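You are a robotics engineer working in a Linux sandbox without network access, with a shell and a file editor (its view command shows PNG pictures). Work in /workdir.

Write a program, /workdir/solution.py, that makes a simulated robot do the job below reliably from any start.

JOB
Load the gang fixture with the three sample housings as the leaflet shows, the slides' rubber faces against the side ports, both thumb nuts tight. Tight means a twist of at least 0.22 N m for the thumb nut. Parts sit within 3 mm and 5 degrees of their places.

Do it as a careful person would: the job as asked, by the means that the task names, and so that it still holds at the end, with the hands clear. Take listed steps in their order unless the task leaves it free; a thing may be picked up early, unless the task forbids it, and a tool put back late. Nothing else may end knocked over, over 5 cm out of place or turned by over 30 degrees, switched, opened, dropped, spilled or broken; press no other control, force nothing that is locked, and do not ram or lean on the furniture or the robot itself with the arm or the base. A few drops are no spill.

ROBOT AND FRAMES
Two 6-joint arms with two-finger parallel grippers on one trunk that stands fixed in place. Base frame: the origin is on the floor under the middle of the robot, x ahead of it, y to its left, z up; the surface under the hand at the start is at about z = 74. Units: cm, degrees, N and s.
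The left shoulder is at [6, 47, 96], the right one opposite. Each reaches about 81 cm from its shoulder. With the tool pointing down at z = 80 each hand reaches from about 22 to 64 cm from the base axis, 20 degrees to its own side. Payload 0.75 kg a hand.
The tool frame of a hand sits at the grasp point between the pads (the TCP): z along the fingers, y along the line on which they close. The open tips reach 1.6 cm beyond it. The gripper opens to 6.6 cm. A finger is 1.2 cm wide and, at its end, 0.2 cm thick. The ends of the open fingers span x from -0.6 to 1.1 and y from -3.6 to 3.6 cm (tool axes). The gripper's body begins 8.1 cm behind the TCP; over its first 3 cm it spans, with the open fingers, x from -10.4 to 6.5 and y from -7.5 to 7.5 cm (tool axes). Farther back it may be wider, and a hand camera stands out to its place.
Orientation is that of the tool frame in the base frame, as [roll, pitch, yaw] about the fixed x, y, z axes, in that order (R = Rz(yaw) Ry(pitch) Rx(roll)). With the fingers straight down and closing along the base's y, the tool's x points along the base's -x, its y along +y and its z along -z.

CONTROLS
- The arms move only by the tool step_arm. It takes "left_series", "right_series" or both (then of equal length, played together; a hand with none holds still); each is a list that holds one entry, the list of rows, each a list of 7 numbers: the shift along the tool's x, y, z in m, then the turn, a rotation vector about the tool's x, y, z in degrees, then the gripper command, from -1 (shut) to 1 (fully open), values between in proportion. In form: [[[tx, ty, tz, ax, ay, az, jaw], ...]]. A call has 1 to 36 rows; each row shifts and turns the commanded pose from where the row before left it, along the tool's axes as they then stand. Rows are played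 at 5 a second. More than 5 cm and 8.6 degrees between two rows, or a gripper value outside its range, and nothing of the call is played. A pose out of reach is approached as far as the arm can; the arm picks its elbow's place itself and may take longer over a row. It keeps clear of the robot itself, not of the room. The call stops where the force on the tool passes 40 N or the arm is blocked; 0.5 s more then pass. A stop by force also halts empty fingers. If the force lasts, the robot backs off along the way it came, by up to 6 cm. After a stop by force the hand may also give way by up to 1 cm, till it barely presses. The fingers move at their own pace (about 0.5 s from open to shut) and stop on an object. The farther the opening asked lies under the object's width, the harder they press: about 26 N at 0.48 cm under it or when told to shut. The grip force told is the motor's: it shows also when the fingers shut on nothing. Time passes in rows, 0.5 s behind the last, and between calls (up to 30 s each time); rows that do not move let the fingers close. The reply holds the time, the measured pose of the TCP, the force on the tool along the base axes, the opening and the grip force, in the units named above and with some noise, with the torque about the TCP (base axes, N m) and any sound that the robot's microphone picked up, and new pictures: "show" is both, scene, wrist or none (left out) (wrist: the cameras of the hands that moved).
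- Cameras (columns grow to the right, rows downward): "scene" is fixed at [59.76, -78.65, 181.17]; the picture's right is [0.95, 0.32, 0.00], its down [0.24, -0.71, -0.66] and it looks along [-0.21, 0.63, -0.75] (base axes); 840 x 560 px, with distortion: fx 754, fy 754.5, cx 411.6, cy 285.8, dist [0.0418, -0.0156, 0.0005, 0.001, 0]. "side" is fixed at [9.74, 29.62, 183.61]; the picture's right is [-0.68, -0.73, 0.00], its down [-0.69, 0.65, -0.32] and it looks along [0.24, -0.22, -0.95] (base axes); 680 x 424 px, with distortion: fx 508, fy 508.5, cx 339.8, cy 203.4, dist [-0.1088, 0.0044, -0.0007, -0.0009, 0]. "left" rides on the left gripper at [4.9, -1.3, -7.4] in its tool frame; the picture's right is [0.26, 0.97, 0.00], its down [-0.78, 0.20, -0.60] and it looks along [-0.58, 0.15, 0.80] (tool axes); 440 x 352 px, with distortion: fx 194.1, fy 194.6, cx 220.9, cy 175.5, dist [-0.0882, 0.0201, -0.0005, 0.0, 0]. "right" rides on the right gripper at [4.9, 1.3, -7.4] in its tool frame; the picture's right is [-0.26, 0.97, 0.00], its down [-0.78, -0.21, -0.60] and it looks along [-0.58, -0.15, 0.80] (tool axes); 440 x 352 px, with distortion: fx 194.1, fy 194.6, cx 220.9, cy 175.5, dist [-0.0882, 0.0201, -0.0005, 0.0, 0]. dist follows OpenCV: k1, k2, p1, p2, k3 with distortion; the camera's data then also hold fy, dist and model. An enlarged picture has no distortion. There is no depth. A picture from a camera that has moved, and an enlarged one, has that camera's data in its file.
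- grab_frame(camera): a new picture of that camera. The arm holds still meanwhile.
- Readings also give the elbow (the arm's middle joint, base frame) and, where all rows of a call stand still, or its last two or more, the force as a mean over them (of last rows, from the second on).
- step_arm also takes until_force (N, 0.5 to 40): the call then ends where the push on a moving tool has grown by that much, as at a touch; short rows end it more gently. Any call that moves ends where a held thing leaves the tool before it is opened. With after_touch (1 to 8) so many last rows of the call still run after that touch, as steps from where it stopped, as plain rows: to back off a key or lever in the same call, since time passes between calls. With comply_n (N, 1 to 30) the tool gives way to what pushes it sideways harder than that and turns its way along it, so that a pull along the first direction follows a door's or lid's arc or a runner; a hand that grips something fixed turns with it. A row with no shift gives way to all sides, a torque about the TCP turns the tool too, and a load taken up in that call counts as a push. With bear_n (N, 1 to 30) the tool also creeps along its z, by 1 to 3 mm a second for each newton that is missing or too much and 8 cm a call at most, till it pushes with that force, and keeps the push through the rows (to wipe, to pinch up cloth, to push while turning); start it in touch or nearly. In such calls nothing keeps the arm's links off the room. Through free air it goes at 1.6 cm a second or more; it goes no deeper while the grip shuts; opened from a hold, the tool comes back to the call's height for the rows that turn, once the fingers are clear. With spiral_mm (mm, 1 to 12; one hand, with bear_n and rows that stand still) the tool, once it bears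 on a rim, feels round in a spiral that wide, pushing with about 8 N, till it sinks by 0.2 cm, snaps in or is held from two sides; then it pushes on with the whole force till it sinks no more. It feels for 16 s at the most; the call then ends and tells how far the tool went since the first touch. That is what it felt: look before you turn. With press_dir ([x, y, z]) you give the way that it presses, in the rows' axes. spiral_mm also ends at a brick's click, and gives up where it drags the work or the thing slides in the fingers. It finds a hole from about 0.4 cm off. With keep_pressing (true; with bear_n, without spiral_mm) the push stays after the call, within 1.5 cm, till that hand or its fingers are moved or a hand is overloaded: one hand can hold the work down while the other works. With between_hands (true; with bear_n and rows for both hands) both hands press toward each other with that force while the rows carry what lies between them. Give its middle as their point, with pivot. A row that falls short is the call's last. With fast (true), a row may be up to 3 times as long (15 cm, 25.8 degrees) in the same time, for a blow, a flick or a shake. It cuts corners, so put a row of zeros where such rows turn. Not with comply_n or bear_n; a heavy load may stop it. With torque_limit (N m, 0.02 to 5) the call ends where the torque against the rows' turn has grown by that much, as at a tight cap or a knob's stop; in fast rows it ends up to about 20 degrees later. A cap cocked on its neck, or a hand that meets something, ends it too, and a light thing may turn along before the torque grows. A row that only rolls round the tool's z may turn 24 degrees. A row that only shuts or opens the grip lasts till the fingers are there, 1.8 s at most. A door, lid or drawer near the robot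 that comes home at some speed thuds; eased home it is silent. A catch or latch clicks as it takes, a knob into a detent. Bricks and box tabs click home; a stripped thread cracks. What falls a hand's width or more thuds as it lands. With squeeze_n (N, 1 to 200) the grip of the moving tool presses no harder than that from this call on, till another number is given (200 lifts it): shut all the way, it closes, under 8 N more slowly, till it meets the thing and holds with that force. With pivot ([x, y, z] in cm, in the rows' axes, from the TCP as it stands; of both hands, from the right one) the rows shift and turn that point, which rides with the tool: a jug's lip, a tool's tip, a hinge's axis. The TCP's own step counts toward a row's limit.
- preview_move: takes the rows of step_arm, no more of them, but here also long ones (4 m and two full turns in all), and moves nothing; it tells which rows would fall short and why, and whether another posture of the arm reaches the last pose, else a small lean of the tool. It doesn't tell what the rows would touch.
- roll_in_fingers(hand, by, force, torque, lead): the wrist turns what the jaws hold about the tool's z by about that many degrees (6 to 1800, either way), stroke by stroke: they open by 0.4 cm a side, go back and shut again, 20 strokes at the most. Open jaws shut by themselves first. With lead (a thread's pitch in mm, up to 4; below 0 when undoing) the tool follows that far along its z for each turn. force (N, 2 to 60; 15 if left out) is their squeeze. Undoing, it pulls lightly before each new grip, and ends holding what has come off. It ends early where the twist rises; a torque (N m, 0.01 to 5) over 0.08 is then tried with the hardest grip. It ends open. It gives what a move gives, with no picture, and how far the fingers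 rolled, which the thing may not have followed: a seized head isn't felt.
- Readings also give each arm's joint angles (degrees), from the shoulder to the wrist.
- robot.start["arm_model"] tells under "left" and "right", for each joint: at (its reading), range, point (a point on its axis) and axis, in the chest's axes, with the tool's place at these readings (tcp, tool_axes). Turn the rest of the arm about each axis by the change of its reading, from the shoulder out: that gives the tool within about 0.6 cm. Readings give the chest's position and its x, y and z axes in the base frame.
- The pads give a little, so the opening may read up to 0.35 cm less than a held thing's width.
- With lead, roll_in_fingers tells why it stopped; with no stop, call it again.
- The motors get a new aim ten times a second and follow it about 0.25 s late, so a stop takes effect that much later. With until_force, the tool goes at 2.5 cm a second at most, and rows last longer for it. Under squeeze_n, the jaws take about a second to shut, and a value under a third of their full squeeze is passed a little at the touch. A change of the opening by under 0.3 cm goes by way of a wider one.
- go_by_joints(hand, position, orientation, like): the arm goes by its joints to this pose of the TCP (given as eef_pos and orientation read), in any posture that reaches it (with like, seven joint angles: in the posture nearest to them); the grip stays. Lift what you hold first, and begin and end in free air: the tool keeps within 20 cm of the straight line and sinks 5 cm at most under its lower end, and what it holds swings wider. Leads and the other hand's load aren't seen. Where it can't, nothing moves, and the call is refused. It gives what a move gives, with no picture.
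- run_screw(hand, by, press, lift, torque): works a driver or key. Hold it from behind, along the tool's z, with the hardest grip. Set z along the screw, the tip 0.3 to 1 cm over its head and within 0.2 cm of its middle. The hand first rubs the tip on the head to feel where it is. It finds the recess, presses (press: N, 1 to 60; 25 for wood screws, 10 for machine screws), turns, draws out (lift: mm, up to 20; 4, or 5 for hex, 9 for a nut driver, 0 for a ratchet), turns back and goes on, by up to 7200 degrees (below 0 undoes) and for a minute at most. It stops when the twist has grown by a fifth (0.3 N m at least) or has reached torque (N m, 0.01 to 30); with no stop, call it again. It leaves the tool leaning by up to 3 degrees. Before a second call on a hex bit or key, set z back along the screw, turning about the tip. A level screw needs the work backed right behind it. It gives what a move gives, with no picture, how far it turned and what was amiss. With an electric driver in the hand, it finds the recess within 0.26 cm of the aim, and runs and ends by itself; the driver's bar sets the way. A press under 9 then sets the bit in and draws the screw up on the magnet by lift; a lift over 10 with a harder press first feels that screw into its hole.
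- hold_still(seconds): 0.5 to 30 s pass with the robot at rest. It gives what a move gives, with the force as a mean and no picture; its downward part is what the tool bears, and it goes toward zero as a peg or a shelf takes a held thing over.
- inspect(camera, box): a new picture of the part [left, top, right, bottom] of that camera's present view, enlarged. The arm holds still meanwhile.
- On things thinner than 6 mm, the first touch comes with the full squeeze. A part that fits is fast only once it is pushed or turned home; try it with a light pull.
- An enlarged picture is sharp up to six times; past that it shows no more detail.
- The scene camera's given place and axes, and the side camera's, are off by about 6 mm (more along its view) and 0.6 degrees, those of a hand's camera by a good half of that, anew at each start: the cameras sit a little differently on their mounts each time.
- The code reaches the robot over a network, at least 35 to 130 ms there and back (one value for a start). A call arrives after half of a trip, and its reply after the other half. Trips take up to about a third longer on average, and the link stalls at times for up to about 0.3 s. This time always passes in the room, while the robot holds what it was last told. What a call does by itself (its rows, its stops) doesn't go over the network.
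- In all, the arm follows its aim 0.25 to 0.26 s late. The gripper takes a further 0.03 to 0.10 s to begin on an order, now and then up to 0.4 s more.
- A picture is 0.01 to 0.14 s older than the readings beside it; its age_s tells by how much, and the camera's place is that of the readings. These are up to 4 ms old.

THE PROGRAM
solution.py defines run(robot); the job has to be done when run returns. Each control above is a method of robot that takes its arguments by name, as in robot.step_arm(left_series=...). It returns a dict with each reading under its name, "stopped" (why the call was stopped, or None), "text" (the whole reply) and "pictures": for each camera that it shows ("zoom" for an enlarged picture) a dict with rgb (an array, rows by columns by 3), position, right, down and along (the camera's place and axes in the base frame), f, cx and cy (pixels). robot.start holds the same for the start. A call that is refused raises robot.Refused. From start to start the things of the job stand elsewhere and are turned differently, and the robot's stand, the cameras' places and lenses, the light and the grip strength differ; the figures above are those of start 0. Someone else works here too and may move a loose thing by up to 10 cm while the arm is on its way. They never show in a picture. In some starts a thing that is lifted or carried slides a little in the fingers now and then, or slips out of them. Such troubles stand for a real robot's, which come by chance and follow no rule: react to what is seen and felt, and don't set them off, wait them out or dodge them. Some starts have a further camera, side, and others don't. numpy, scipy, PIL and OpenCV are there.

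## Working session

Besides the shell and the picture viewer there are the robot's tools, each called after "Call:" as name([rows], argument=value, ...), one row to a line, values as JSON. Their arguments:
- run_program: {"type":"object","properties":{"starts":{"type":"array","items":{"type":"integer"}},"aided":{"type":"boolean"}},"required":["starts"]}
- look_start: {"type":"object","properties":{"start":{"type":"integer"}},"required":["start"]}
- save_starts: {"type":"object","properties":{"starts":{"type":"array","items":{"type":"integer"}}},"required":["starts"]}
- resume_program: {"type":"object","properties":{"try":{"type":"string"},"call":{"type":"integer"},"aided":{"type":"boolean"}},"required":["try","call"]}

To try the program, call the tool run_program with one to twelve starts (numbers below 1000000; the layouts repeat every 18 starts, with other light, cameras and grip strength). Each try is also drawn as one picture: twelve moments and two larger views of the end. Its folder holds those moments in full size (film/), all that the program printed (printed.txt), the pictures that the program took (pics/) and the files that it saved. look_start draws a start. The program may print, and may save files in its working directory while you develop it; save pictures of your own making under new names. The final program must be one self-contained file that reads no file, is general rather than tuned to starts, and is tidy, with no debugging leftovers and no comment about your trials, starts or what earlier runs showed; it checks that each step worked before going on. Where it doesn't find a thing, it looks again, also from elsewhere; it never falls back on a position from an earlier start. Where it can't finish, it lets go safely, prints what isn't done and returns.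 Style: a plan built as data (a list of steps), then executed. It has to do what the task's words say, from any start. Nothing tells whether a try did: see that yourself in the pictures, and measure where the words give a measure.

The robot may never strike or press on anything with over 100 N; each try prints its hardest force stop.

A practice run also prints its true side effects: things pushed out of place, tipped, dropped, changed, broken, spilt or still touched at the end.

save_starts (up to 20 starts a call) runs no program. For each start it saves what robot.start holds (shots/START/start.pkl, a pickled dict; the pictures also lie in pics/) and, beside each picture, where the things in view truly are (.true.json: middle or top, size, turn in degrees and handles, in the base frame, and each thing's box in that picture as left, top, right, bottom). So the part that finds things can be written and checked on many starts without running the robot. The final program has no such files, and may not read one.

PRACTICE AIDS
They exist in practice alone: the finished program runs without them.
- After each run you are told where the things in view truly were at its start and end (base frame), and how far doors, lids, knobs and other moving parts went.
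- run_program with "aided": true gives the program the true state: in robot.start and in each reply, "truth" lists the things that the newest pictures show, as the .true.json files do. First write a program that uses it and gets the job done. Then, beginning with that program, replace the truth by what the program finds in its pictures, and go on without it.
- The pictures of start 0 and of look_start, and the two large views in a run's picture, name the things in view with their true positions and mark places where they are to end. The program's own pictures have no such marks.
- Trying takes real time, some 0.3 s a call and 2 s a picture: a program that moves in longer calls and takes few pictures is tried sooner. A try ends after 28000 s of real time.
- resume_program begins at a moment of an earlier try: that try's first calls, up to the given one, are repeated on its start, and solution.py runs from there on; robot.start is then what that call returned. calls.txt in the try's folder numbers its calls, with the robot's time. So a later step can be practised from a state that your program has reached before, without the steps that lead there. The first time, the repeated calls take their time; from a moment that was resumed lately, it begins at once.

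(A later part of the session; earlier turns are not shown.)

```bash
cd /workdir && cat src/e_arm.py src/f_hand.py src/g_plan.py
```

```text
# ---------------------------------------------------------------- the arms

class Trouble(Exception):
    """A step did not go as it should."""


class Linkage:
    """An arm's kinematics. The joints are: swing, shoulder, elbow, forearm roll, wrist pitch, tool roll.

    `stand` is the pose of the robot's base frame. The readings are off from the truth; `errors` holds the
    present estimate of that: six joint offsets, a twist of the arm's base and a twist of its tool.
    """

    UPPER, FORE, HAND, CRANK = 30.594, 30.0, 19.97, 11.31
    LOW = np.array([-120, -1, 22, -150, 16, -170])
    HIGH = np.array([120, 67, 150, 150, 122, 170])
    DOUBT = np.r_[[2.5] * 6, 4, 4, 0.6, 0.3, 0.3, 3, [0.12] * 3, [0.4] * 3]

    def __init__(self, side):
        self.side, self.sign = side, (-1 if side == "left" else 1)
        self.shoulder = np.array([6.0, -47.0 * self.sign, 96.0])
        self.stand = pose([-50, -8, -74])
        self.errors, self.doubt = np.zeros(18), np.diag(self.DOUBT ** 2)

    def read_pose(self, q):
        """The tool pose that the robot reads at these joint readings."""
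        q = np.moveaxis(q, -1, 0)
        swing = rot_z(q[0])
        upper, fore = swing @ rot_y(q[1] + self.CRANK), swing @ rot_y(q[1] + q[2])
        R = fore @ rot_z(q[3]) @ rot_y(q[4]) @ rot_z(q[5])
        return pose(self.shoulder + (self.UPPER * upper + self.FORE * fore + self.HAND * R)[..., 2], R)

    def solve(self, T):
        wrist = T[..., :3, 3] - self.HAND * T[..., :3, 2] - self.shoulder
        span = np.linalg.norm(wrist, axis=-1)
        bend = np.arccos(np.clip((span ** 2 - self.UPPER ** 2 - self.FORE ** 2) / (2 * self.UPPER * self.FORE), -1, 1))
        lean = np.arccos(wrist[..., 2] / span) - np.arctan2(np.sin(bend), self.UPPER / self.FORE + np.cos(bend))
        swing, lean, bend = np.degrees([np.arctan2(wrist[..., 1], wrist[..., 0]), lean, bend])
        M = rot_y(-lean - bend) @ rot_z(-swing) @ T[..., :3, :3]
        hand = np.degrees([np.arctan2(M[..., 1, 2], M[..., 0, 2]), np.arccos(np.clip(M[..., 2, 2], -1, 1)),
                           np.arctan2(M[..., 2, 1], -M[..., 2, 0])])
        return np.stack([swing, lean - self.CRANK, bend + self.CRANK, *hand], -1)

    def ends(self, errors):
        return self.stand @ twisted(pose(), errors[6:12], self.shoulder), twisted(pose(), errors[12:], np.zeros(3))

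    def base(self):
        return shifted(self.stand, self.errors[6:9])

    def keep_elbow_within(self, y):
        """Limit the swing so that the elbow goes no farther to the left than this."""
        room = (y - apply(self.base(), self.shoulder)[1]) / self.UPPER
        if room < 1:
            self.HIGH = np.r_[np.degrees(np.arcsin(room)) - self.errors[0], self.HIGH[1:]]

    def true_pose(self, q, errors=None):
        errors = self.errors if errors is None else errors
        base, tool = self.ends(errors)
        return base @ self.read_pose(q + errors[:6]) @ tool

    def joints(self, T):
        """The joint readings at which the tool truly has these poses, and how many degrees the limits leave."""
        base, tool = self.ends(self.errors)
        q = self.solve(inverse(base) @ T @ inverse(tool)) - self.errors[:6]
        return q, np.minimum(q - self.LOW, self.HIGH - q).min(-1)

    def slopes(self, q, centre):
        """How each of the errors twists the tool about the centre."""
        D = np.array([self.true_pose(q, self.errors + 0.01 * e) for e in np.eye(18)]) @ inverse(self.true_pose(q))
        twists = np.concatenate([(D @ np.r_[centre, 1])[..., :3] - centre, np.degrees(D[..., [2, 0, 1], [1, 2, 0]])], -1)
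        return np.moveaxis(twists, 0, -1) / 0.01


class Arm(Linkage):
    """Moves one arm. Friction gives most joints a dead band, which the aim has to cross before they follow."""

    OPEN = 6.6
    COARSE = np.array([0.16, 0.3, 0.45, 0, 0, 0.35])

    def __init__(self, robot, side):
        super().__init__(side)
        self.robot, self.opening = robot, self.OPEN
        self.sag, self.slack = np.array([0, -0.6, -0.3, 0, 0, 0]), np.zeros(6)
        self.take(robot.start)
        self.lose_step()

    def take(self, reply):
        """Joint readings, sharpened by the finer reading of the tool's place."""
        angles = np.delete(reply[self.side + "_joint angles"], 2) * [self.sign, 1, 1, self.sign, 1, self.sign]
        places = self.read_pose(angles + np.vstack([np.zeros(6), 0.01 * np.eye(6)]))[:, :3, 3]
        J = (places[1:] - places[0]).T / 0.01
        self.q = angles + J.T @ np.linalg.solve(J @ J.T + 0.02 * np.eye(3), reply[self.side + "_eef_pos"] - places[0])
        self.reply, self.width, self.upthrust = reply, reply[self.side + "_width"], reply[self.side + "_contact_force"][2]

    @property
    def tool(self):
        return self.true_pose(self.q)

    def bands(self, q):
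        reach = norm((self.read_pose(q)[:3, 3] - self.shoulder)[:2])
        return np.array([0.26, 0.0135 * reach, 0.36, 0.03, 0.03, 0.2])

    def play(self, aims, **options):
        """Send the aim through these joint readings, one row each."""
        poses, jaw = self.read_pose(np.array(aims)), float(np.clip(self.opening / 3.3 - 1, -1, 1))
        for first in range(0, len(poses), 36):
            rows = []
            for T in poses[first:first + 36]:
                step, self.command = inverse(self.command) @ T, T
                rows.append([*np.r_[step[:3, 3] / 100, turn_of(step[:3, :3])].round(8).tolist(), jaw])
            self.take(self.robot.step_arm(**{self.side + "_series": [rows]}, **options))
            if self.reply["stopped"]:
                self.lose_step()
                raise Trouble(f"the {self.side} arm was stopped: {self.reply['stopped']}")
        self.aim = aims[-1]

    def lose_step(self):
        """Note that the robot has changed its aim by itself, to about where the arm is."""
        self.aim, self.slack = self.q + self.sag, np.zeros(6)
        self.command, self.in_step = self.read_pose(self.q), False

    def synchronise(self):
        """Set the robot's own aim to a known pose; in free air only."""
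        self.aim, self.slack = np.clip(self.q + self.sag, self.LOW, self.HIGH), np.zeros(6)
        self.command = self.read_pose(self.aim)
        angles = Rotation.from_matrix(self.command[:3, :3]).as_euler("xyz", degrees=True)
        self.take(self.robot.go_by_joints(hand=self.side, position=self.command[:3, 3].tolist(), orientation=angles.tolist(),
                                          like=list(self.reply[self.side + "_joint angles"])))
        self.in_step = True

    def paced(self, way, pace):
        """Joint readings along the way, at most pace cm apart, with a gentle start and end."""
        way = np.asarray(way)
        dense = np.vstack([np.linspace(a, b, 12, endpoint=False) for a, b in zip(way, way[1:])] + [way[-1]])
        poses = self.read_pose(dense)
        turns = np.linalg.norm(np.diff(poses[:, :3, :3], axis=0), axis=(1, 2)) * np.degrees(0.5 ** 0.5)
        rows = np.maximum(np.linalg.norm(np.diff(poses[:, :3, 3], axis=0), axis=1) / pace, turns / min(6.5, 4 * pace))
        rows = np.r_[0, np.cumsum(rows + 1e-9)]
        count = int(rows[-1] + 1) + 2 * (rows[-1] > 0.8)
        speeds = np.minimum(np.minimum(np.arange(count) + 1, count - np.arange(count)) / 2, 1)
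        return np.stack([np.interp(np.cumsum(speeds) / speeds.sum() * rows[-1], rows, joint) for joint in dense.T], 1)

    def follow(self, way, pace=3.0, free=True, **options):
        """Move the joints themselves, not only their aim, through these readings."""
        way = np.array([self.q, *way])
        moving = np.ptp(way, axis=0) > 0
        aims, last = [], self.q
        for q in self.paced(way, pace):
            self.slack, last = np.clip(self.slack + (q - last) / 0.15, -1, 1), q
            aims.append(np.where(moving, q + self.sag + self.slack * self.bands(q), self.aim))
        self.play(aims, **options)
        if free:
            self.sag = self.sag + 0.65 * moving * np.clip(way[-1] - self.q, -0.8, 0.8)

    def in_reach(self, T, tip):
        """The pose T, leaned about the tip by the little that may be needed to reach it."""
        point = apply(T, tip)
        axis = unit(np.cross(T[:3, 2], point - apply(self.base(), self.shoulder)))
        leans = np.arange(0, 4, 0.2)
        poses = np.array([twisted(T, np.r_[0, 0, 0, lean * axis], point) for lean in leans])
        return poses[(np.minimum(self.joints(poses)[1], 0.5) - 0.5 * leans).argmax()]

    def glide(self, T, tip, pace=1.0, **options):
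        """Take a point of the tool straight to where it lies in pose T.

        Sticky joints that have little to do are left as they are, and the wrist makes up for them.
        """
        start = self.tool
        twist = twist_between(start, self.in_reach(T, tip), apply(start, tip))
        shares = np.linspace(0, 1, 2 + int(norm(twist[:3])))[1:]
        poses = np.array([twisted(start, share * twist, apply(start, tip)) for share in shares])
        way, spare = self.joints(poses)
        if spare[-1] < -3:
            raise Trouble(f"the {self.side} arm does not reach that far")
        still = abs(way - self.q).max(0) < self.COARSE
        way[:, still] = self.q[still]
        for q, goal in zip(way, poses):
            places = (self.true_pose(q + np.vstack([np.zeros(6), 0.1 * np.eye(6)[3:5]])) @ np.r_[tip, 1])[:, :2]
            J = (places[1:] - places[0]).T / 0.1
            q[3:5] += J.T @ np.linalg.solve(J @ J.T + 0.002 * np.eye(2), apply(goal, tip)[:2] - places[0])
        self.follow(way, pace, **options)

    def miss(self, T, tip):
        return apply(T, tip) - apply(self.tool, tip)

    def sink(self, T, tip):
        """Glide down to a pose, and go on where the joints stop short of it."""
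        for _ in range(3):
            self.glide(T, tip, 0.7)
            short = -self.miss(T, tip)[2]
            if short < 0.17:
                break
            log("      short", short, self.upthrust)
            if short > 0.6 and self.upthrust > 12:
                self.relax()
                raise Trouble(f"the {self.side} hand has met something")

    def relax(self, press=0.0):
        """Take back the aim, so that the hand presses on nothing, or just as if it had so much farther to sink."""
        self.slack, aim = np.zeros(6), self.q + self.sag + [0, press, 0, 0, -press, 0]
        self.play([(self.aim + aim) / 2, aim])

    def roll(self, angle, rows, **options):
        """Turn the last joint alone to this reading."""
        self.play(np.linspace(self.aim, np.r_[self.aim[:5], angle], rows + 1)[1:], **options)

    def set_opening(self, width):
        self.opening = width
        self.play([self.aim])


class Hand(Arm):
    """An arm with its gripper and its camera, which calibrates itself on sightings of the fixture."""

    def __init__(self, robot, side):
        super().__init__(robot, side)
        self.lens = View(robot.grab_frame(camera=side)["pictures"][side])
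        self.mount = self.nominal = inverse(self.read_pose(self.q)) @ self.lens.T
        self.sightings, self.table_colour, self.load = [], None, None
        self.rest = np.array([-15.0, 2, 90, 0, 88, -15])

    def fingers(self, width):
        return gripper(self.sign, round(width, 1)).fingers

    def holds(self):
        return self.load is not None and self.width > self.load.grip.width - 0.6

    def outline(self):
        """Points on the gripper and its load, in the tool frame."""
        shape = gripper(self.sign, round(max(self.width, self.opening), 1))
        load = [apply(self.load.held, self.load.kind.surface)] if self.load else []
        return np.vstack([shape.tips[::3], shape.body, *load])

    def would_see(self, tools, points):
        """Which points the camera shows, past the open fingers, at each of these tool poses."""
        self.lens.T, self.lens.blockers = self.mount, self.fingers(self.OPEN)
        local = apply_each(inverse(tools), points)
        return self.lens.sees(local.reshape(-1, 3), 12).reshape(local.shape[:-1])

    def snap(self, points=None):
        """A new picture, enlarged around the points if any are given."""
        if points is None:
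            view = View(self.robot.grab_frame(camera=self.side)["pictures"][self.side])
        else:
            self.lens.T, size = self.tool @ self.mount, self.lens.size
            pixels = np.clip(self.lens.project(points), 0, size)
            half = size / 2 * np.clip(1.1 * (np.ptp(pixels, axis=0) / size).max(), 1 / 6, 1)
            middle = np.clip((pixels.min(0) + pixels.max(0)) / 2, half, size - half)
            box = np.r_[middle - half, middle + half].round().astype(int).tolist()
            view = View(self.robot.inspect(camera=self.side, box=box)["pictures"]["zoom"])
        self.q = self.solve(view.T @ inverse(self.nominal))
        view.hand, view.q, view.width = self, self.q, self.width
        return view

    def learn_mount(self, views):
        """Find the camera's true place on the gripper from where the pictures show the open fingers."""
        for view in views:
            view.T, view.blockers = self.nominal, Bulk()
        fit = fit_shape(views, finger_shape(), pose(), [0.2, 0.15, 0.35, 0.15, 0.15, 0.15], self.nominal[:3, 3])
        self.mount = inverse(fit.T) @ self.nominal

    def wobble(self, q, centre):
        """Covariance, as a twist about the centre, of the play in the arm that no calibration explains."""
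        J = self.slopes(q, centre)
        return J * np.r_[0.03, 0.06, 0.06, 0.1, 0.1, 0.1, [0.0] * 6, [0.015] * 3, [0.04] * 3] ** 2 @ J.T

    def spread(self, q, centre):
        """Covariance of where the camera shows a thing that stands at the centre."""
        J = self.slopes(q, centre)
        return J @ self.doubt @ J.T + self.wobble(q, centre)

    def sight(self, view, fit):
        """Learn from a fit of the fixture in one picture."""
        noise = np.linalg.inv(fit.information + 1e-3 * np.eye(6)) + self.wobble(view.q, fit.centre)
        self.sightings.append((view.q, inverse(fit.T) @ view.T, fit.centre, np.linalg.inv(noise)))
        self.calibrate()

    def calibrate(self):
        slopes = [self.slopes(q, centre) for q, _, centre, _ in self.sightings]
        for rounds in range(5):
            information = np.diag(self.DOUBT ** -2)
            pull = -information @ self.errors
            for J, (q, camera, centre, weight) in zip(slopes, self.sightings):
                miss = twist_between(self.true_pose(q) @ self.mount, camera, centre)
                weight = weight / (1 + (rounds > 1) * (miss @ weight @ miss) / 20)
                information, pull = information + J.T @ weight @ J, pull + J.T @ weight @ miss
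            self.doubt = np.linalg.inv(information)
            self.errors = self.errors + self.doubt @ pull


# ---------------------------------------------------------------- planning

class Terrain:
    """Height maps of all that stands in the way, widened by about 0.1, 0.7 and 1.9 cm."""

    CELL, LOW, SIZE = 0.2, np.array([-60.0, -66.0]), np.array([520, 690])

    def __init__(self, bulk):
        heights = np.zeros(self.SIZE, np.float32)
        for planes, middle, radius in zip(bulk.planes, bulk.middles, bulk.radii):
            (i, j), (k, m) = self.cells(middle - radius - 0.3), self.cells(middle + radius + 0.3) + 1
            x, y = (self.LOW[axis] + self.CELL * np.arange(*span) for axis, span in enumerate(((i, k), (j, m))))
            top, bottom = np.full((k - i, m - j), np.inf), np.full((k - i, m - j), -np.inf)
            for a, b, c, d in np.unique(planes, axis=0):
                level = (0.1 * np.hypot(a, b) - a * x[:, None] - b * y - d) / (c + 1e-9)
                top, bottom = (np.minimum(top, level), bottom) if c + 1e-9 > 0 else (top, np.maximum(bottom, level))
            heights[i:k, j:m] = np.maximum(heights[i:k, j:m], np.where(top > bottom, top, 0))
        disc = (np.hypot(*np.mgrid[-3:4, -3:4]) < 3.3).astype(np.uint8)
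        self.maps = [heights, cv2.dilate(heights, disc), cv2.dilate(heights, disc, iterations=3)]

    def cells(self, points):
        return np.clip((points[..., :2] - self.LOW) / self.CELL + 0.5, 0, self.SIZE - 1).astype(int)

    def heights(self, points):
        return self.maps[0][tuple(np.moveaxis(self.cells(points), -1, 0))]

    def gaps(self, poses, points, *widenings):
        """For each widening, how high the points are above the terrain at each pose."""
        if poses.size * len(points) > 1e7:
            return np.concatenate([self.gaps(part, points, *widenings) for part in np.array_split(poses, 2)], 1)
        points = apply_each(poses, points)
        cells = self.cells(points) @ [self.SIZE[1], 1]
        return [(points[..., 2] - self.maps[k].ravel()[cells]).min(-1) for k in widenings]

    def crowding(self, tools, shape):
        """A cost for how near the gripper comes to things at these poses; infinite where it touches."""
        costs = np.full(len(tools), np.inf)
        free = self.gaps(tools, shape.corners, 0)[0] > -0.02
        tips, near_tips = self.gaps(tools[free], shape.tips, 0, 1)
        body, near_body = self.gaps(tools[free], shape.body, 1, 2)
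        costs[free] = np.where((tips > -0.02) & (body > 0.45), 0.5 * (near_tips < -0.02) + np.clip(1.5 - near_body, 0, 1.5), np.inf)
        return costs


def grip_costs(hand, kind, grips, poses, rises, terrain):
    """How hard it is to have a thing in the hand at these poses, by pose, symmetry and grip."""
    tools = np.array(poses)[:, None, None] @ kind.symmetries[:, None] @ np.array([grip.T for grip in grips])
    costs, widths = np.full(tools.shape[:3], np.inf), np.array([round(grip.width + PLAY, 1) for grip in grips])
    upright = tools[..., 2, 2] < -0.45
    costs[upright] = reach_costs(hand, tools[upright], np.array(rises)[np.nonzero(upright)[0], None])
    for width in set(widths):
        chosen = np.isfinite(costs) & (widths == width)
        costs[chosen] += terrain.crowding(tools[chosen], gripper(hand.sign, width))
    return costs + [grip.cost / 2 for grip in grips]


def reach_costs(hand, tools, rise):
    """How hard it is for the arm to come straight down to these tool poses."""
    q, spare = hand.joints(tools)
    spare = np.minimum(spare, hand.joints(shifted(tools, rise * UP))[1])
    tilt = np.degrees(np.arccos(np.clip(-tools[..., 2, 2], -1, 1)))
    costs = (tilt / 30) ** 2 + 2.5 * np.exp(-np.maximum(spare, 0) / 7) + (q[..., 3] / 70) ** 2 + (q[..., 5] / 150) ** 2
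    return np.where(spare > 0, costs, np.inf)


def free_places(kind, rest, terrain, count):
    """Some poses in which a thing could be set down on the table for a while."""
    yaws = np.arange(0, 360 / len(kind.symmetries) if rest[2, 2] ** 2 > 0.9 else 360, 15)
    spots = grid([[-22, -40], [12, 41]], 1.5)
    poses = pose(spots[:, None], rot_z(yaws)).reshape(-1, 4, 4) @ rest
    outline = thinned(apply(inverse(rest), apply(rest, kind.surface) * [1, 1, 0]), 1.5)
    order = np.random.default_rng(0).exponential(size=len(poses)) * (1 + (poses[:, 1, 3] / 15) ** 2)
    poses = poses[np.argsort(order)[:8 * count]]
    free = (terrain.gaps(poses, outline, 2)[0] > -0.05) & (apply_each(poses, outline)[..., 0].min(1) > -23.5)
    return poses[free][:count]


def find_route(hand, goal, terrain):
    """A way in joint space to the goal that arches over all that stands between."""
    start, points = hand.q, hand.outline()
    share = np.linspace(0, 1, 13 + int(abs(goal - start).max() / 1.5))[:, None]
    line, arch = start + (goal - start) * share ** 2 * (3 - 2 * share), 4 * share * (1 - share)
    lifts = np.outer([2, 5, 9, 14, 20, 28, 38], [0, -1, 0, 0, 1, 0])
    detours = np.random.default_rng(0).normal([0, -25, 20, 0, 5, 0], [20, 15, 20, 15, 20, 30], (60, 6))
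    for bends in (lifts, detours):
        ways = np.clip(line + arch * bends[:, None], np.minimum(hand.LOW, line), np.maximum(hand.HIGH, line))
        tight, wide = terrain.gaps(hand.true_pose(ways), points, 0, 2)
        free = (tight >= np.minimum(0.5, tight[:, [0, -1]].min(1, keepdims=True) - 0.05)).all(1)
        costs = (np.clip(2.5 - wide, 0, 2.5) * arch[:, 0]).mean(1) * 150 + np.linalg.norm(bends, axis=1)
        if free.any():
            return ways[np.where(free, costs, np.inf).argmin()][1:]
    raise Trouble(f"no free way for the {hand.side} arm")
```

```bash
cd /workdir && cat src/h_bench.py src/i_moves.py
```

```text
# ---------------------------------------------------------------- the bench as the robot knows it

SHELF_EDGE = 53
WALLS = Bulk([box_corners((-60, 45), (61, 70), (0, 90)), box_corners((-60, -12.5), (SHELF_EDGE, 70), (0, 90))])
UNSURVEYED = Bulk([box_corners((-26, 45), (-66, 60), (0, 15)),
                   np.vstack([box_corners((9, 45), (-45, 45), (0,)), box_corners((24, 45), (-45, 45), (27,))])])
ROBOT_PLATE = Bulk([box_corners((-20, 17.8), (-65, 65), (77, 83.6))])


INVENTORY = {HOUSING: 3, SLIDE: 3, BAR: 1, LEAFLET: 1, SLEEVE: 3, NIPPLE: 3, NUT: 2, NIPPLE_HOLDER: 1}


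class Thing:
    def __init__(self, kind, T):
        self.kind, self.T, self.missing, self.unsure, self.mishaps = kind, T, False, False, 0
        self.held = self.grip = self.seat = self.wrench = None

    def lost(self, why):
        """Note that the thing's place is no longer known; gives the trouble to raise."""
        if self.seat and self.seat.thing is self:
            self.seat.thing = None
        self.held, self.seat, self.missing = None, None, True
        return Trouble(f"a {self.kind.name} {why}")

    @property
    def middle(self):
        return apply(self.T, self.kind.shape.middle)

    @property
    def corners(self):
        return apply(self.T, self.kind.shape.corners)


class Bench:
    """Keeps track of the things, and moves the hands among them to look."""

    def __init__(self, robot):
        self.hands = [Hand(robot, side) for side in ("left", "right")]
        self.things, self.views, self.surveyed = [Thing(FIXTURE, pose())], [], False
        self.random = np.random.default_rng(1)

    def all(self, kind):
        return [thing for thing in self.things if thing.kind is kind]

    def bulk(self, without=()):
        return sum((thing.kind.shape.bulk.at(thing.T) for thing in self.things
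                    if thing not in without and not thing.missing), Bulk())

    def room(self):
        return WALLS + ROBOT_PLATE.at(self.hands[0].base())

    def terrain(self, without=(), unknown=True):
        bulk = self.bulk(without) + self.room()
        return Terrain(bulk + UNSURVEYED if unknown and not self.surveyed else bulk)

    def expose(self, views, without=()):
        """Give the views their cameras' true places, and all that may hide something in them."""
        others = self.bulk(without)
        for view in views:
            tool = view.hand.true_pose(view.q)
            view.T, view.blockers = tool @ view.hand.mount, view.hand.fingers(view.width).at(tool) + others
        return views

    def travel(self, hand, goal):
        """Take a hand through free air to these joint readings, after the other hand has made room."""
        for other in self.hands:
            if other is not hand and abs(other.q - other.rest).max() > 8:
                self.travel_alone(other, other.rest)
        self.travel_alone(hand, goal)

    def travel_alone(self, hand, goal):
        if not hand.in_step:
            hand.synchronise()
        hand.follow(find_route(hand, goal, self.terrain([hand.load])), 3.6)

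    def viewpoints(self, hand, lowest):
        """Some random joint readings, with their tool poses, at which the hand looks down from free air."""
        q = self.random.uniform([-75, 2, 30, -55, 22, -130], [75, 55, 120, 55, 112, 130], (20000, 6))
        tools = hand.true_pose(q)
        cameras = tools @ hand.mount
        keep = (abs(tools[:, 2, 3] - lowest - 5) < 5) & (tools[:, 2, 2] < -0.6) & (cameras[:, 2, 2] < -0.55)
        keep &= (abs(tools[:, 1, 3]) < 45) & (tools[:, 0, 3] > -32) & (q < hand.HIGH).all(1)
        keep[keep] = self.terrain().gaps(tools[keep], gripper(hand.sign, hand.OPEN).body, 2)[0] > 3
        return q[keep], tools[keep]

    def calibrate(self, hand):
        """Look at the fixture from several sides till the arm's true kinematics are known."""
        if hand is not self.hands[0]:
            hand.stand = self.hands[0].base()
        views, failures, centre = [], 0, 3 * UP
        for _ in range(24):
            q, tools = self.viewpoints(hand, 28 if len(hand.sightings) < 2 else 20)
            shown = hand.would_see(tools, FIXTURE.probes(pose())[0] * (1.0 if hand.sightings else 1.6)).mean(1)
            J = hand.slopes(q, centre) / np.repeat([0.06, 0.15], 3)[:, None]
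            gains = np.linalg.slogdet(np.eye(6) + J @ hand.doubt @ np.swapaxes(J, 1, 2))[1] * bool(hand.sightings)
            gains += 8 * shown - 0.1 * np.linalg.norm(tools[:, :3, 3] - centre, axis=1) - abs(q - hand.q).max(1) / 120
            self.travel(hand, q[gains.argmax()])
            views.append(hand.snap())
            if len(views) == 1:
                hand.learn_mount(views)
            hand.table_colour = table_colour(self.expose(views, self.things))
            if hand.sightings:
                fit = fit_shape(views[-1:], FIXTURE.shape, pose(), hand.spread(hand.q, centre), centre, tries=150)
            else:
                fit = self.first_sighting(views[-1], centre)
            log(hand.side, "calibration view", hand.q, fit.share, fit.count)
            if fit.share > 0.55 and fit.count > 150:
                hand.sight(views[-1], fit)
                failures = 0
            elif (failures := failures + 1) % 3 == 0:
                hand.sightings = []
                hand.calibrate()
            if len(hand.sightings) == 7:
                hand.learn_mount(views)
                hand.calibrate()
                hand.keep_elbow_within(SHELF_EDGE - 5.5)
                self.views += views
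                return
        raise Trouble(f"the {hand.side} camera does not find the fixture")

    def first_sighting(self, view, centre):
        """Search a whole picture for the fixture: roughly by its dark nests, then by its edges."""
        places = grid([[-20, -25], [20, 25]], 1.0)
        place = places[Evidence(NEST_BLOCK, pose(), [view]).rate(pose(places)).argmax()]
        ray, spread = unit(place + centre - view.eye), np.diag([1, 1, 1, 2, 2, 3.0]) ** 2
        spread[:3, :3] += 4 * np.outer(ray, ray)
        fits = [fit_shape([view], FIXTURE.shape, pose(start), spread, start + centre, tries=200)
                for start in place + grid([[-6, -7.5], [7, 8]], 3.0)]
        return max(fits, key=lambda fit: fit.share * (fit.count > 150))

    def scan(self, hand, area, count, earlier=()):
        """Take pictures of an area of the table, each of what the ones before have shown least."""
        points = grid(area, max(1.5, np.ptp(area, axis=0).max() / 18))
        points[:, 2] = self.terrain(unknown=False).heights(points) + 1
        points = points[points[:, 2] < (14 if self.surveyed else 2.5)]
        views, tried = list(earlier), np.zeros(len(points))
        for _ in range(count):
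            seen = sum(view.sees(points) * nearness(view.eye, points) for view in self.expose(views))
            q, tools = (part[:600] for part in self.viewpoints(hand, 19))
            shown = hand.would_see(tools, points) * nearness((tools @ hand.mount)[:, None, :3, 3], points)
            best = (shown @ np.exp(-seen - tried) * (1 - abs(q - hand.q).max(1) / 600)).argmax()
            self.travel(hand, q[best])
            views.append(hand.snap())
            tried += shown[best] / 2
        return views[len(earlier):]

    def survey(self):
        """Look over the table, again and from elsewhere if need be, till all things on it are known."""
        for needed in (0.7, 0.65, 0.6):
            for hand in self.hands:
                half = np.array([[-24.0, -10], [24, 50]]) * [1, -hand.sign]
                self.views += self.scan(hand, np.sort(half, axis=0), 5, self.views)
            for kind, count in INVENTORY.items():
                area = [[10, -20], [32, 20]] if kind is LEAFLET else WORK_AREA
                while len(self.all(kind)) < count:
                    score, T = recognise(kind, area, self.expose(self.views), self.bulk())
                    if score < needed:
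                        break
                    self.things.append(Thing(kind, T))
            missing = [kind for kind, count in INVENTORY.items() if len(self.all(kind)) < count]
            if not missing:
                break
        if any(kind.grips for kind in missing):
            raise Trouble("not all found: " + ", ".join(kind.name for kind in missing))
        for slide in self.all(SLIDE):
            self.find_rubber(slide, self.views)
        slides = np.array([slide.T for slide in self.all(SLIDE)])
        self.things.append(Thing(SLIDE_HOLDER, pose(slides[:, :3, 3].mean(0) * [1, 1, 0], slides[0, :3, :3])))
        self.surveyed = True

    def search(self, thing):
        """Look for a missing thing in ever wider areas around its last known place."""
        kind, views, last = thing.kind, [], thing.middle
        hands = sorted(self.hands, key=lambda hand: norm(apply(hand.base(), hand.shoulder) - last))
        others = self.bulk(self.all(HOLDERS.get(kind)))
        for radius, counts, needed in ((8, (2, 0), 0.9), (14, (2, 2), 0.85), (28, (4, 3), 0.8), (99, (5, 5), 0.72)):
            area = np.clip([last[:2] - radius, last[:2] + radius], *WORK_AREA)
            for hand, count in zip(hands, counts):
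                views += self.scan(hand, area, 0 if hand.load else count, views)
            found = [recognise(kind, area, self.expose(views), others, enough=np.inf)]
            if found[0][0] < needed:
                found += [recognise(kind, area, views, others, level, np.inf) for level in self.ledges(kind, area)]
                likely = [thing.T] + [T for score, T in found[:2] if score > 0.2 and kind.size > 5]
                found += [recognise_aslant(kind, T, views) for T in likely]
            score, T = max(found, key=lambda pair: pair[0])
            log("   search", kind.name, radius, [round(pair[0], 2) for pair in found], None if T is None else T[:3, 2:].T.ravel())
            if score > needed:
                thing.T, thing.missing = T, False
                thing.unsure = kind.size < 5 or kind is SLIDE and not self.find_rubber(thing, views, ends=2)
                return
        raise Trouble(f"a {kind.name} is not to be found")

    def ledges(self, kind, area):
        """The heights of the flat tops in an area that a thing may have fallen on, and on which it would show."""
        heights = self.terrain().heights(grid(area, 0.5))
        levels = (PLATE,) if kind is NUT else (PLATE, FLOOR, 3.2)
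        return [level for level in levels if (abs(heights - level) < 0.4).sum() > 30]

    def find_rubber(self, slide, views, ends=1):
        """Turn a slide's pose so that its rubber lies where the views show it; says whether they do show it."""
        self.expose(views, [slide])
        poses = [slide.T @ end @ pose(R=rot_z(yaw)) for end in (pose(), end_over(10.6))[:ends] for yaw in (0, 180)]
        shown = np.array([rubber_shown(T, views) for T in poses])
        slide.T = poses[(np.minimum(shown, 0.6) + 0.3 * np.maximum(shown, 0) + [0.1 * T[2, 2] for T in poses]).argmax()]
        log("   rubber", shown, slide.T[:3, :3:2].T.ravel())
        return shown.max() > 0.3

    def look_for_rubber(self, slide):
        """Look at a standing slide from both sides, to see on which face and at which end its rubber is."""
        views = []
        for face in (slide.T, slide.T @ pose(R=rot_z(180))):
            spot, choices = apply(face, RUBBER), []
            for hand in self.hands:
                q, tools = self.viewpoints(hand, 17)
                eyes = (tools @ hand.mount)[:, :3, 3]
                merits = hand.would_see(tools, slide.corners).mean(1) * nearness(eyes, spot[0]) * (unit(spot[0] - eyes) @ face[:3, 0])
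                choices.append((merits.max(), hand, q[merits.argmax()]))
            _, hand, q = max(choices, key=lambda choice: choice[0])
            self.travel(hand, q)
            views.append(hand.snap())
            if self.find_rubber(slide, views, ends=2):
                break
        slide.unsure = False


# ---------------------------------------------------------------- seats, and the way of a thing to its seat

class Seat:
    """A place for a thing, on the fixture or on the thing in another seat.

    entry is how high the thing is when it begins to enter, and marks are its points that have to be in line then.
    lead is how far toward +x it had best go on the lower and on the upper part of its way down, and lean
    by how many degrees its foot is best swung that way for the last slot.
    """

    def __init__(self, name, kind, offset, entry, under=None, marks=((0, 0, 0),), lead=(0, 0), lean=0):
        self.name, self.kind, self.offset, self.entry, self.under = name, kind, pose(offset), entry, under
        self.marks, self.lead, self.lean = np.array(marks, float), lead, lean
        self.entered, self.thing = min(0.77, entry - 0.05), None

    @property
    def T(self):
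        if self.under is None:
            return self.offset
        return (self.under.thing or self.under).T @ self.offset

    def way(self, tool, height):
        """The pose of the tool, given as it will be in the end, when the thing is still so high over its place."""
        tool = shifted(tool, np.interp(height, (4.5, 6.5), self.lead) * X + height * UP)
        lean = self.lean * np.interp(height, (0.6, 1.8, 3.2, 4.2), (0, -1, -1, 0))
        return twisted(tool, np.r_[0, 0, 0, lean * Y], apply(self.T, self.entry * UP))


def fixture_seats():
    seats = []
    for name, y in zip(("left", "middle", "right"), NESTS):
        nest = Seat(f"{name} housing", HOUSING, (-1.5, y, FLOOR), 1.75, marks=(-4 * X, 6 * X), lead=(-0.1, -0.1))
        port = Seat(f"{name} sleeve", SLEEVE, PORT - 0.84 * UP, 0.84, nest)
        seats += [nest, Seat(f"{name} slide", SLIDE, (6.65, y, FLOOR), 8.95, lead=(-0.1, 0.1), lean=3), port,
                  Seat(f"{name} nipple", NIPPLE, 0.64 * UP, 1.21, port)]
    seats.append(Seat("bar", BAR, (PORT_X, 0, PLATE + 11.03), 2.25, marks=np.outer(STUDS, Y)))
    seats += [Seat(f"{name} nut", NUT, (PORT_X, y, STUD_TOP - 0.2), 0.2) for name, y in zip(("left", "right"), STUDS)]
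    return {seat.name: seat for seat in seats}


class Stop:
    """Where a thing may be brought, a seat or a place on the table, and what its further way would cost.

    With a sweep, the thing is not let go of there, but drawn that far over the table as a rake.
    """

    def __init__(self, T, seat=None, onward=0.0, sweep=None):
        self.T, self.seat, self.onward, self.sweep = T, seat, onward, sweep
        self.rise = 0.7 + (seat.entry if seat else 2.5 * (T[2, 3] > 0.3))


def stop_costs(hand, kind, grips, stops, terrain):
    """The cost of each grip at each stop, with the thing turned in the best of its equal ways."""
    poses, rises = np.array([stop.T for stop in stops]), np.array([stop.rise for stop in stops])
    costs = grip_costs(hand, kind, grips, poses, rises, terrain).min(1)
    swept = [k for k, stop in enumerate(stops) if stop.sweep is not None]
    for share in (0.5, 1) if swept else ():
        further = shifted(poses[swept], [share * stops[k].sweep for k in swept])
        costs[swept] = np.maximum(costs[swept], grip_costs(hand, kind, grips, further, rises[swept], terrain).min(1))
    return np.where(np.outer([bool(stop.seat) for stop in stops], [grip.loose for grip in grips]), np.inf, costs)


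def rake_stops(hands, thing, terrain):
    """Ways to push a small thing over the table, with an upright slide, to or toward where it can be gripped."""
    kind, middle, stops = thing.kind, thing.middle * (X + Y), []
    outline, foot = (thing.corners - middle) * (X + Y), grid([[-1, -2.6], [1.1, 2.7]], 0.4)
    ways = (circle(36) * np.arange(5, 27, 3)[:, None, None]).reshape(-1, 3)
    ways = ways[terrain.gaps(pose(middle + np.linspace(0 * ways, ways, 24)), 0.6 * outline, 0)[0].min(0) > -0.05]
    if not len(ways):
        return []
    ends, apart = [Stop(pose(middle + way)) for way in ways], np.linalg.norm(ways[:, None] - ways, axis=2)
    costs = np.min([stop_costs(hand, kind, kind.grips, ends, terrain).min(1) for hand in hands], 0)
    costs = np.minimum(costs, 6 + (np.minimum(costs, 99) + 0.7 * apart).min(1))
    for way, cost in zip(ways, (apart < 3.3) @ costs / (apart < 3.3).sum(1)):
        for skew, aside, flip in box_corners(both_ways(0, 10, 20), both_ways(0, 0.7, 1.3), (0, 180)):
            R = rot_z(heading(way) + skew)
            T = pose(middle + R @ [(outline @ R[:, 0]).min() - 1.3, aside, 0.7], R @ rot_z(flip))
            adrift = abs(0.7 * np.radians(skew) * norm(way) + aside)
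            if adrift < 2 and terrain.gaps(shifted(T, np.linspace(0 * way, way, 24)), foot, 0)[0].min() > 0:
                stops.append(Stop(T, onward=2 * cost + 0.15 * norm(way) + abs(aside) + adrift ** 2, sweep=way + 0.7 * unit(way)))
    return sorted(stops, key=lambda stop: stop.onward)[:600]


def table_stops(kind, things, terrain):
    """Free places for such things to stand upright, or, if one of them does not, also to lie on their side."""
    fallen = any(thing.T[2, 2] < 0.9 for thing in things)
    rests = kind.rests[:1] + [rest for rest in kind.rests[1:3] if fallen and abs(rest[2, 2]) < 0.5]
    return [Stop(T) for rest in rests for T in free_places(kind, rest, terrain, 900 // max(len(kind.symmetries), 2))]


def rate_stops(hands, kind, goals, relays, terrain):
    """Work out what it costs to get from each relay stop, by further ones if need be, to one of the goals."""
    stops = goals + relays
    costs = np.hstack([stop_costs(hand, kind, kind.grips, stops, terrain) for hand in hands])
    tolls = np.array([6 + 2 * (kind is SLIDE and not stop.seat) for stop in relays])
    onward = np.r_[[stop.onward for stop in goals], tolls * np.inf]
    for _ in range(3):
        onward[len(goals):] = tolls + (costs + (costs + onward[:, None]).min(0)).min(1)[len(goals):]
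    for stop, cost in zip(stops, onward):
        stop.onward = cost
    return [stop for stop in stops if np.isfinite(stop.onward)]


class Carry:
    """The easiest way for a hand to bring a thing to one of these stops."""

    def __init__(self, hand, thing, stops, terrain):
        self.hand, self.thing, self.cost, kind = hand, thing, np.inf, thing.kind
        if thing.held is None:
            grips = kind.grips
            first = grip_costs(hand, kind, grips, [thing.T], [Stop(thing.T, thing.seat).rise], terrain)[0]
            first += np.random.default_rng(thing.mishaps).uniform(0, thing.mishaps, first.shape)
        else:
            grips, first = [thing.grip], np.array([[0 if hand.load is thing else np.inf]])
        usable = np.nonzero(np.isfinite(first.min(0)))[0]
        if len(usable) and stops:
            costs = stop_costs(hand, kind, [grips[g] for g in usable], stops, terrain)
            costs += first.min(0)[usable] + [[stop.onward] for stop in stops]
            stop, g = np.unravel_index(costs.argmin(), costs.shape)
            self.cost, self.stop, self.grip = costs.min(), stops[stop], grips[usable[g]]
            self.pick = thing.T @ kind.symmetries[first[:, usable[g]].argmin()] @ self.grip.T
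            last = grip_costs(hand, kind, [self.grip], [self.stop.T], [self.stop.rise], terrain)
            self.target = self.stop.T @ kind.symmetries[last.argmin()]
```

```bash
cd /workdir && cat src/j_skills.py
```

```text
# ---------------------------------------------------------------- picking up and putting down

# How far off a thing may lie, as a twist: first as a rule, then after a mishap.
ON_TABLE = [(0.3, 0.3, 0.12, 0.25, 0.25, 2), (0.8, 0.8, 0.2, 0.5, 0.5, 6)]
IN_FINGERS = [(0.15, 0.08, 0.15, 0.3, 0.4, 0.8), (0.5, 0.15, 0.5, 1.2, 1.0, 1.6)]
JUST_PUT = [(0.2, 0.2, 0.15, 0.7, 0.7, 1.5), (0.5, 0.3, 0.5, 4, 7, 2)]
ON_FIXTURE = [(0.15, 0.15, 0.1, 0.2, 0.2, 0.6), (0.4, 0.4, 0.25, 0.25, 0.25, 0.6)]


def above(hand, T, height, spare=0.5):
    """A tool pose above T, drawn in toward the shoulder where the joints haven't so many degrees to spare."""
    inward, shifts = unit((apply(hand.base(), hand.shoulder) - T[:3, 3]) * (X + Y)), np.arange(0, 6, 0.3)
    poses = shifted(T, height * UP + np.outer(shifts, inward))
    left = hand.joints(poses)[1]
    return poses[(10 * np.minimum(left, 0.5) + np.minimum(left, spare) - 3 * shifts).argmax()]


def displacement(kind, A, B):
    """How far, in cm and degrees, a thing in pose B lies from pose A."""
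    turns = [norm(turn_of(R.T @ B[:3, :3])) for R in (A @ kind.symmetries)[:, :3, :3]]
    angle = angle_between(A[:3, 2], B[:3, 2]) if len(turns) > 2 else min(turns)
    return norm(apply(A, kind.shape.middle) - apply(B, kind.shape.middle)), angle


class Wrench:
    """A hand as it stands to turn one nut: with its fingertips clear of the bar, and its wrist turned back."""

    LEVEL, SPAN, TORQUE = STUD_TOP + 0.58, 165, 0.3

    def __init__(self, hand, tool):
        self.hand, self.turns = hand, 0.0
        self.tool = tool @ pose(R=rot_z(-self.SPAN - hand.joints(tool)[0][5]))

    def stroke(self, end):
        """Turn the wrist to this reading; says whether it got there before the torque rose."""
        hand, begin = self.hand, self.hand.q[5]
        try:
            hand.roll(end, 36, torque_limit=self.TORQUE)
        except Trouble:
            if "torque" not in hand.reply["stopped"]:
                raise
        self.turns += (hand.q[5] - begin) / 360
        log("      stroke", hand.q[5] - begin, self.turns, hand.tool[:3, 3], hand.reply[hand.side + "_ft_torque"][2], hand.width, hand.reply["stopped"] and "STOP")
        return not hand.reply["stopped"]


class Handler(Bench):
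    """Picks things up and puts them down, by sight."""

    def close_up(self, hand, points):
        """A new picture, enlarged on these points."""
        view = hand.snap((points[:, None] + box_corners(*[(-0.5, 0.5)] * 3)).reshape(-1, 3))
        view.focus = (points.min(0) + points.max(0)) / 2
        if hand.load:
            hand.load.T = hand.tool @ hand.load.held
        return view

    def locate(self, thing, view, spreads, expected, shape=None):
        """The fit of a thing in a picture, near to the pose expected; None if there is no good one."""
        centre, axes, hunt, sure = view.focus, np.eye(6), hunt_shape, 0.73
        if thing.held is not None:
            tool = view.hand.tool
            centre, axes, hunt = apply(tool, thing.grip.pad), np.kron(np.eye(2), tool[:3, :3]), partial(swing_shape, axis=tool[:3, 1])
            sure += thing.kind is SLIDE
        near, *far = [axes * np.square(deviations) @ axes.T for deviations in spreads]
        task = self.expose([view], [thing]), shape or thing.kind.shape, expected
        fit = fit_shape(*task, near, centre, tries=100).tempered(view)
        log("      look", view.number, thing.kind.name, 0, twist_between(expected, fit.T, centre), fit.share, int(fit.count), float(fit.surprise()))
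        if far and (fit.share < sure or fit.surprise() > 10):
            other = hunt(*task, *far, centre).tempered(view)
            log("      look", view.number, thing.kind.name, 1, twist_between(expected, other.T, centre), other.share, int(other.count), float(other.surprise()))
            if other.merit > fit.merit + (0.08 if fit.surprise() < 10 else -0.04) * fit.count:
                fit = other
        view.fitted = thing.kind.name, expected, fit.T, view.blockers
        if len(thing.kind.symmetries) > 2:
            fit.T = fit.T @ pose(R=rot_z(-heading((inverse(expected) @ fit.T)[:, 0])))
        return fit if fit.share > 0.45 and fit.count > 20 else None

    def confirm(self, hand, thing):
        """See exactly where a thing lies and, if it is small and may have fallen, which way round."""
        view, poses = self.close_up(hand, thing.corners), [thing.T]
        if thing.kind.size < 5 and (thing.unsure or thing.T[2, 2] < 0.5):
            poses.append(twisted(thing.T, np.r_[0, 0, 0, 180 * (UP if abs(thing.T[2, 2]) < 0.5 else X)], thing.middle))
        fits = [self.locate(thing, view, ON_TABLE, T) for T in poses]
        if not any(fits):
            raise thing.lost("is not where it was")
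        best = max(filter(None, fits), key=lambda fit: fit.share + 0.03 * (fit is fits[0]))
        thing.T, thing.unsure = best.T, thing.unsure and thing.kind is SLIDE
        if best is not fits[0]:
            raise Trouble(f"a {thing.kind.name} lies the other way round")

    def hover(self, hand, T, height):
        """Go to above a pose, with the elbow well bent: the camera's place is known best so."""
        self.travel(hand, hand.joints(above(hand, T, height, 11))[0])

    def rise(self, hand, T, clear):
        """Go straight up from T till clear, and some way on."""
        hand.glide(shifted(T, clear * UP), np.zeros(3), 1.2)
        hand.glide(above(hand, T, clear + 2.5, 9), np.zeros(3), 2.0)

    def line_up(self, hand, T, marks, tolerance):
        """Bring these points of the tool to where they lie in pose T. Sticky joints follow best on the way down."""
        tip = marks.mean(0)
        for _ in range(5):
            hand.glide(above(hand, T, 1.0), tip, 1.2)
            hand.sink(T, tip)
            misses = hand.miss(T, marks)
            log("      line up", misses.ravel())
            if np.linalg.norm(misses[:, :2], axis=1).max() < tolerance and abs(misses[:, 2].mean()) < 0.2 + tolerance / 2:
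                break

    def pick(self, carry):
        """Grip a thing and lift it."""
        hand, thing, grip = carry.hand, carry.thing, carry.grip
        thing.T, hand.opening = carry.pick @ inverse(grip.T), grip.width + PLAY
        height = max(4.5, thing.corners[:, 2].max() + 3 - carry.pick[2, 3])
        self.hover(hand, carry.pick, height)
        self.confirm(hand, thing)
        tool, aside, thing.mishaps = thing.T @ grip.T, grip.standoff * thing.T[:3, 2], thing.mishaps + 1
        if norm(hand.miss(tool, grip.pad)[:2] + aside[:2]) > 0.4:
            hand.glide(above(hand, shifted(tool, aside), height - 1.5), grip.pad, 1.5)
        self.line_up(hand, shifted(tool, aside), grip.pad[None], 0.22)
        if grip.standoff:
            hand.glide(tool, grip.pad, 0.3, free=False)
        hand.set_opening(0.0)
        log("      width", hand.width, grip.width, hand.miss(tool, grip.pad))
        if abs(hand.width - grip.width + 0.1) > 0.4:
            hand.set_opening(grip.width + PLAY)
            raise thing.lost("was missed")
        clear = Stop(thing.T, thing.seat).rise
        if thing.seat:
            thing.seat.thing = thing.seat = None
        hand.load, thing.grip, thing.mishaps = thing, grip, 0
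        thing.held = shifted(inverse(grip.T), hand.miss(tool, grip.pad) @ hand.tool[:3, :3] * [1, 0, 1])
        self.rise(hand, tool, clear)

    def check_hold(self, hand):
        """See how the thing lies in the fingers. Unless that is as planned, the way on has to be planned anew."""
        thing = hand.load
        thing.T = hand.tool @ thing.held
        if not hand.holds():
            raise Trouble(f"the fingers have shut on the {thing.kind.name}")
        view = self.close_up(hand, thing.corners)
        seen = self.locate(thing, view, IN_FINGERS, thing.T)
        if seen:
            thing.T, thing.held = seen.T, inverse(hand.tool) @ seen.T
            off, angle = displacement(thing.kind, inverse(thing.grip.T), thing.held)
            if off > 0.55 or angle > 5:
                thing.grip = thing.grip.changed(inverse(thing.held), angle > 12)
                raise Trouble(f"the {thing.kind.name} has slid in the fingers")
        elif not thing.grip.loose:
            thing.grip = thing.grip.changed(thing.grip.T, True)
            raise Trouble(f"the {thing.kind.name} is not seen in the fingers")

    def look_at_seat(self, hand, seat, error):
        """A picture of a seat, and how the hand's reckoning displaces things there: as given, unless it shows that."""
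        size = 3.0 if seat.under or seat.kind is NUT else 9.0
        view = self.close_up(hand, (apply(seat.T, seat.marks)[:, None] + box_corners(*[(-size, size)] * 2, (0, size))).reshape(-1, 3))
        seen = self.locate(self.things[0], view, ON_FIXTURE, pose())
        error = seen.T if seen and seen.count > 60 else error
        if seat.under:
            base = seat.under.thing
            seen = self.locate(base, view, ON_FIXTURE[:1], error @ base.T, PORT_RIM if base.kind is HOUSING else None)
            error = seen.T @ inverse(base.T) if seen and seen.count > 60 else error
        return view, error

    def insert(self, hand, seat, target):
        """Lower the thing in the hand, a little at a time, into its seat at this pose; says whether it went in."""
        thing = hand.load
        tool, marks = target @ inverse(thing.held), apply(thing.held, seat.marks)
        tip = marks.mean(0)
        if norm(hand.miss(tool, tip)[:2]) > 0.6:
            hand.glide(above(hand, tool, seat.entry + 2.9), tip, 1.5)
        self.line_up(hand, seat.way(tool, seat.entry + 0.35), marks, 0.1 + 0.05 * (len(marks) > 1))
        height, step, unloaded = -hand.miss(tool, tip)[2], 0.9, hand.upthrust
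        while height > 0.1 and step < 1.8:
            level, last = seat.way(tool, height), height
            if norm(hand.miss(level, tip)) > 0.17 and step < 1 and not (seat.lean and height < 3.2):
                hand.glide(level, tip, 0.6, free=False)
                log("      trim", hand.miss(tool, tip))
            hand.glide(seat.way(tool, max(height, 0.5) - step), tip, 0.6, free=height > 5.5)
            height = -hand.miss(tool, tip)[2]
            log("      insert", step, hand.miss(tool, tip), hand.reply[hand.side + "_contact_force"])
            step = 0.9 if height < last - 0.2 else step + 0.4
            if hand.upthrust > unloaded + 4.5 and (step > 1 or height < seat.entered):
                break
        if height > seat.entered:
            hand.relax()
            self.rise(hand, tool, seat.entry + 0.7)
        return height <= seat.entered

    def let_go(self, hand):
        thing = hand.load
        hand.relax()
        hand.set_opening(thing.grip.width + PLAY)
        thing.T, thing.held, hand.load = hand.tool @ thing.held, None, None
        self.rise(hand, hand.tool, max(2.0, thing.corners[:, 2].max() + 0.5 - hand.tool[2, 3]))

    def set_down(self, hand, target):
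        """Put the thing in the hand on the table, and see where it rests. The place counts as blocked unless it gets there."""
        thing = hand.load
        tool, foot = target @ inverse(thing.held), thing.held[:3, 3]
        self.things.append(Thing(BLOCKED, pose(apply(target, thing.kind.shape.middle) * (X + Y))))
        self.line_up(hand, shifted(tool, 0.5 * UP), foot[None], 0.5)
        for depth in (0.15, 0.45, 0.8):
            hand.glide(shifted(tool, -depth * UP), foot, 0.4, free=False)
            log("      set down", hand.miss(tool, foot))
            if hand.miss(tool, foot)[2] > -0.15:
                break
        if hand.miss(tool, foot)[2] < -0.6:
            raise Trouble(f"the {thing.kind.name} has met something")
        self.things.pop()
        self.let_go(hand)
        thing.T = target
        self.confirm(hand, thing)

    def sweep(self, hand, stop):
        """Lower the slide in the hand to just over the table, and draw it along."""
        tool, foot = stop.T @ inverse(hand.load.held), hand.load.held[:3, 3]
        self.line_up(hand, shifted(tool, 3.3 * UP), foot[None], 0.3)
        hand.sink(tool, foot)
        for share in (0.3, 0.65, 1):
            hand.glide(shifted(tool, share * stop.sweep), foot, 0.35)
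            log("      sweep", hand.miss(shifted(tool, share * stop.sweep), foot))
        hand.glide(shifted(tool, stop.sweep - 0.6 * unit(stop.sweep)), foot, 0.35)
        self.rise(hand, hand.tool, 3.5)

    def check_seated(self, hand, thing, seat, target, error):
        """See whether a thing that was let go of sits in its seat; in doubt, with a second look."""
        for look in range(2):
            if look:
                self.hover(hand, hand.tool, 3.0)
            thing.T, thing.seat = target, seat
            view, error = self.look_at_seat(hand, seat, error)
            seen = self.locate(thing, view, JUST_PUT, error @ target)
            if seen:
                thing.T = inverse(error) @ seen.T
                off, angle = displacement(thing.kind, target, thing.T)
                log("      put off", off, angle)
                if off < 0.3 + 0.04 * seat.entry and angle < min(5, 45 / thing.kind.size):
                    thing.T, seat.thing = seat.T, thing
                    return
        if not seen:
            raise thing.lost("is not where it was put")

    def peek(self, hand, tool):
        """How far a hand must stand back from over a seat to see it past the small thing that it holds."""
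        back, ray = -unit(tool[:3, 0] * (X + Y)), tool[:3, :3] @ (hand.load.held - hand.mount)[:3, 3]
        return back * max(0, 3.0 + 3.5 * (ray @ back) / ray[2]) * (hand.load.kind.size < 5)

    def put(self, carry):
        """Bring the thing in the hand to its stop."""
        hand, thing, stop, seat = carry.hand, carry.thing, carry.stop, carry.stop.seat
        for attempt in range(7):
            tool = carry.target @ inverse(thing.held)
            back = self.peek(hand, tool) * bool(seat)
            self.hover(hand, shifted(tool, back), stop.rise + 2.8)
            self.check_hold(hand)
            if seat is None:
                return self.set_down(hand, carry.target) if stop.sweep is None else self.sweep(hand, stop)
            error = self.look_at_seat(hand, seat, pose())[1]
            nudges = [0.3 * Y, 0.15 * X, 0.5 * Y] if seat.kind is SLIDE else [0.12 * X, 0.12 * Y, 0 * X]
            target = shifted(error @ carry.target, (attempt > 1) * (-1) ** attempt * nudges[attempt // 2 - 1])
            if not self.insert(hand, seat, target):
                continue
            if seat.kind is not NUT:
                self.let_go(hand)
                return self.check_seated(hand, thing, seat, carry.target, error)
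            if self.start_thread(hand, seat, target):
                return self.run_down(thing)
        thing.grip.cost += 4
        thing.grip = thing.grip.changed(thing.grip.T, True)
        raise Trouble(f"the {seat.name} does not go in")

    def start_thread(self, hand, seat, target):
        """Press the nut in the hand on its stud and turn it; says whether it has stayed down on the thread."""
        nut, tool, begin = hand.load, target @ inverse(hand.load.held), hand.aim[5]
        nut.wrench = Wrench(hand, pose(target[:3, 3] * (X + Y) + Wrench.LEVEL * UP, tool[:3, :3]) @ pose(-nut.grip.pad))
        for press in (0.6, 1.1, 1.6):
            hand.relax(press)
            nut.wrench.turns = 0.0
            nut.wrench.stroke(Wrench.SPAN)
            log("      thread", press, hand.miss(tool, nut.held[:3, 3]), hand.upthrust)
            if hand.miss(tool, nut.held[:3, 3])[2] > -0.25:
                hand.relax()
                nut.T, nut.held, hand.load, nut.seat, seat.thing = seat.T, None, None, seat, nut
                return True
            hand.roll(begin - 10, 16)
        self.rise(hand, tool, 1.0)
        return False

    def run_down(self, nut):
        """Turn a nut most of the way down its stud."""
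        while nut.wrench.turns < 4.4:
            if not self.turn_nut(nut, 2 * Wrench.SPAN):
                raise Trouble(f"the {nut.seat.name} binds")
        self.leave_nut(nut)

    def turn_nut(self, nut, angle):
        """Grip a nut anew and turn it; says whether it went all that way."""
        wrench, hand = nut.wrench, nut.wrench.hand
        hand.set_opening(hand.OPEN)
        hand.roll(-Wrench.SPAN, 16)
        for _ in range(4):
            miss = hand.miss(wrench.tool, nut.grip.pad)
            if norm(miss[:2]) < 0.22 and abs(miss[2]) < 0.24:
                break
            self.line_up(hand, wrench.tool, nut.grip.pad[None], 0.22)
        hand.set_opening(0.0)
        if abs(hand.width - nut.grip.width) > 0.4:
            raise nut.lost("is not on its stud")
        return wrench.stroke(angle - Wrench.SPAN)

    def leave_nut(self, nut):
        hand = nut.wrench.hand
        hand.set_opening(hand.OPEN)
        self.rise(hand, hand.tool, 2.0)
```

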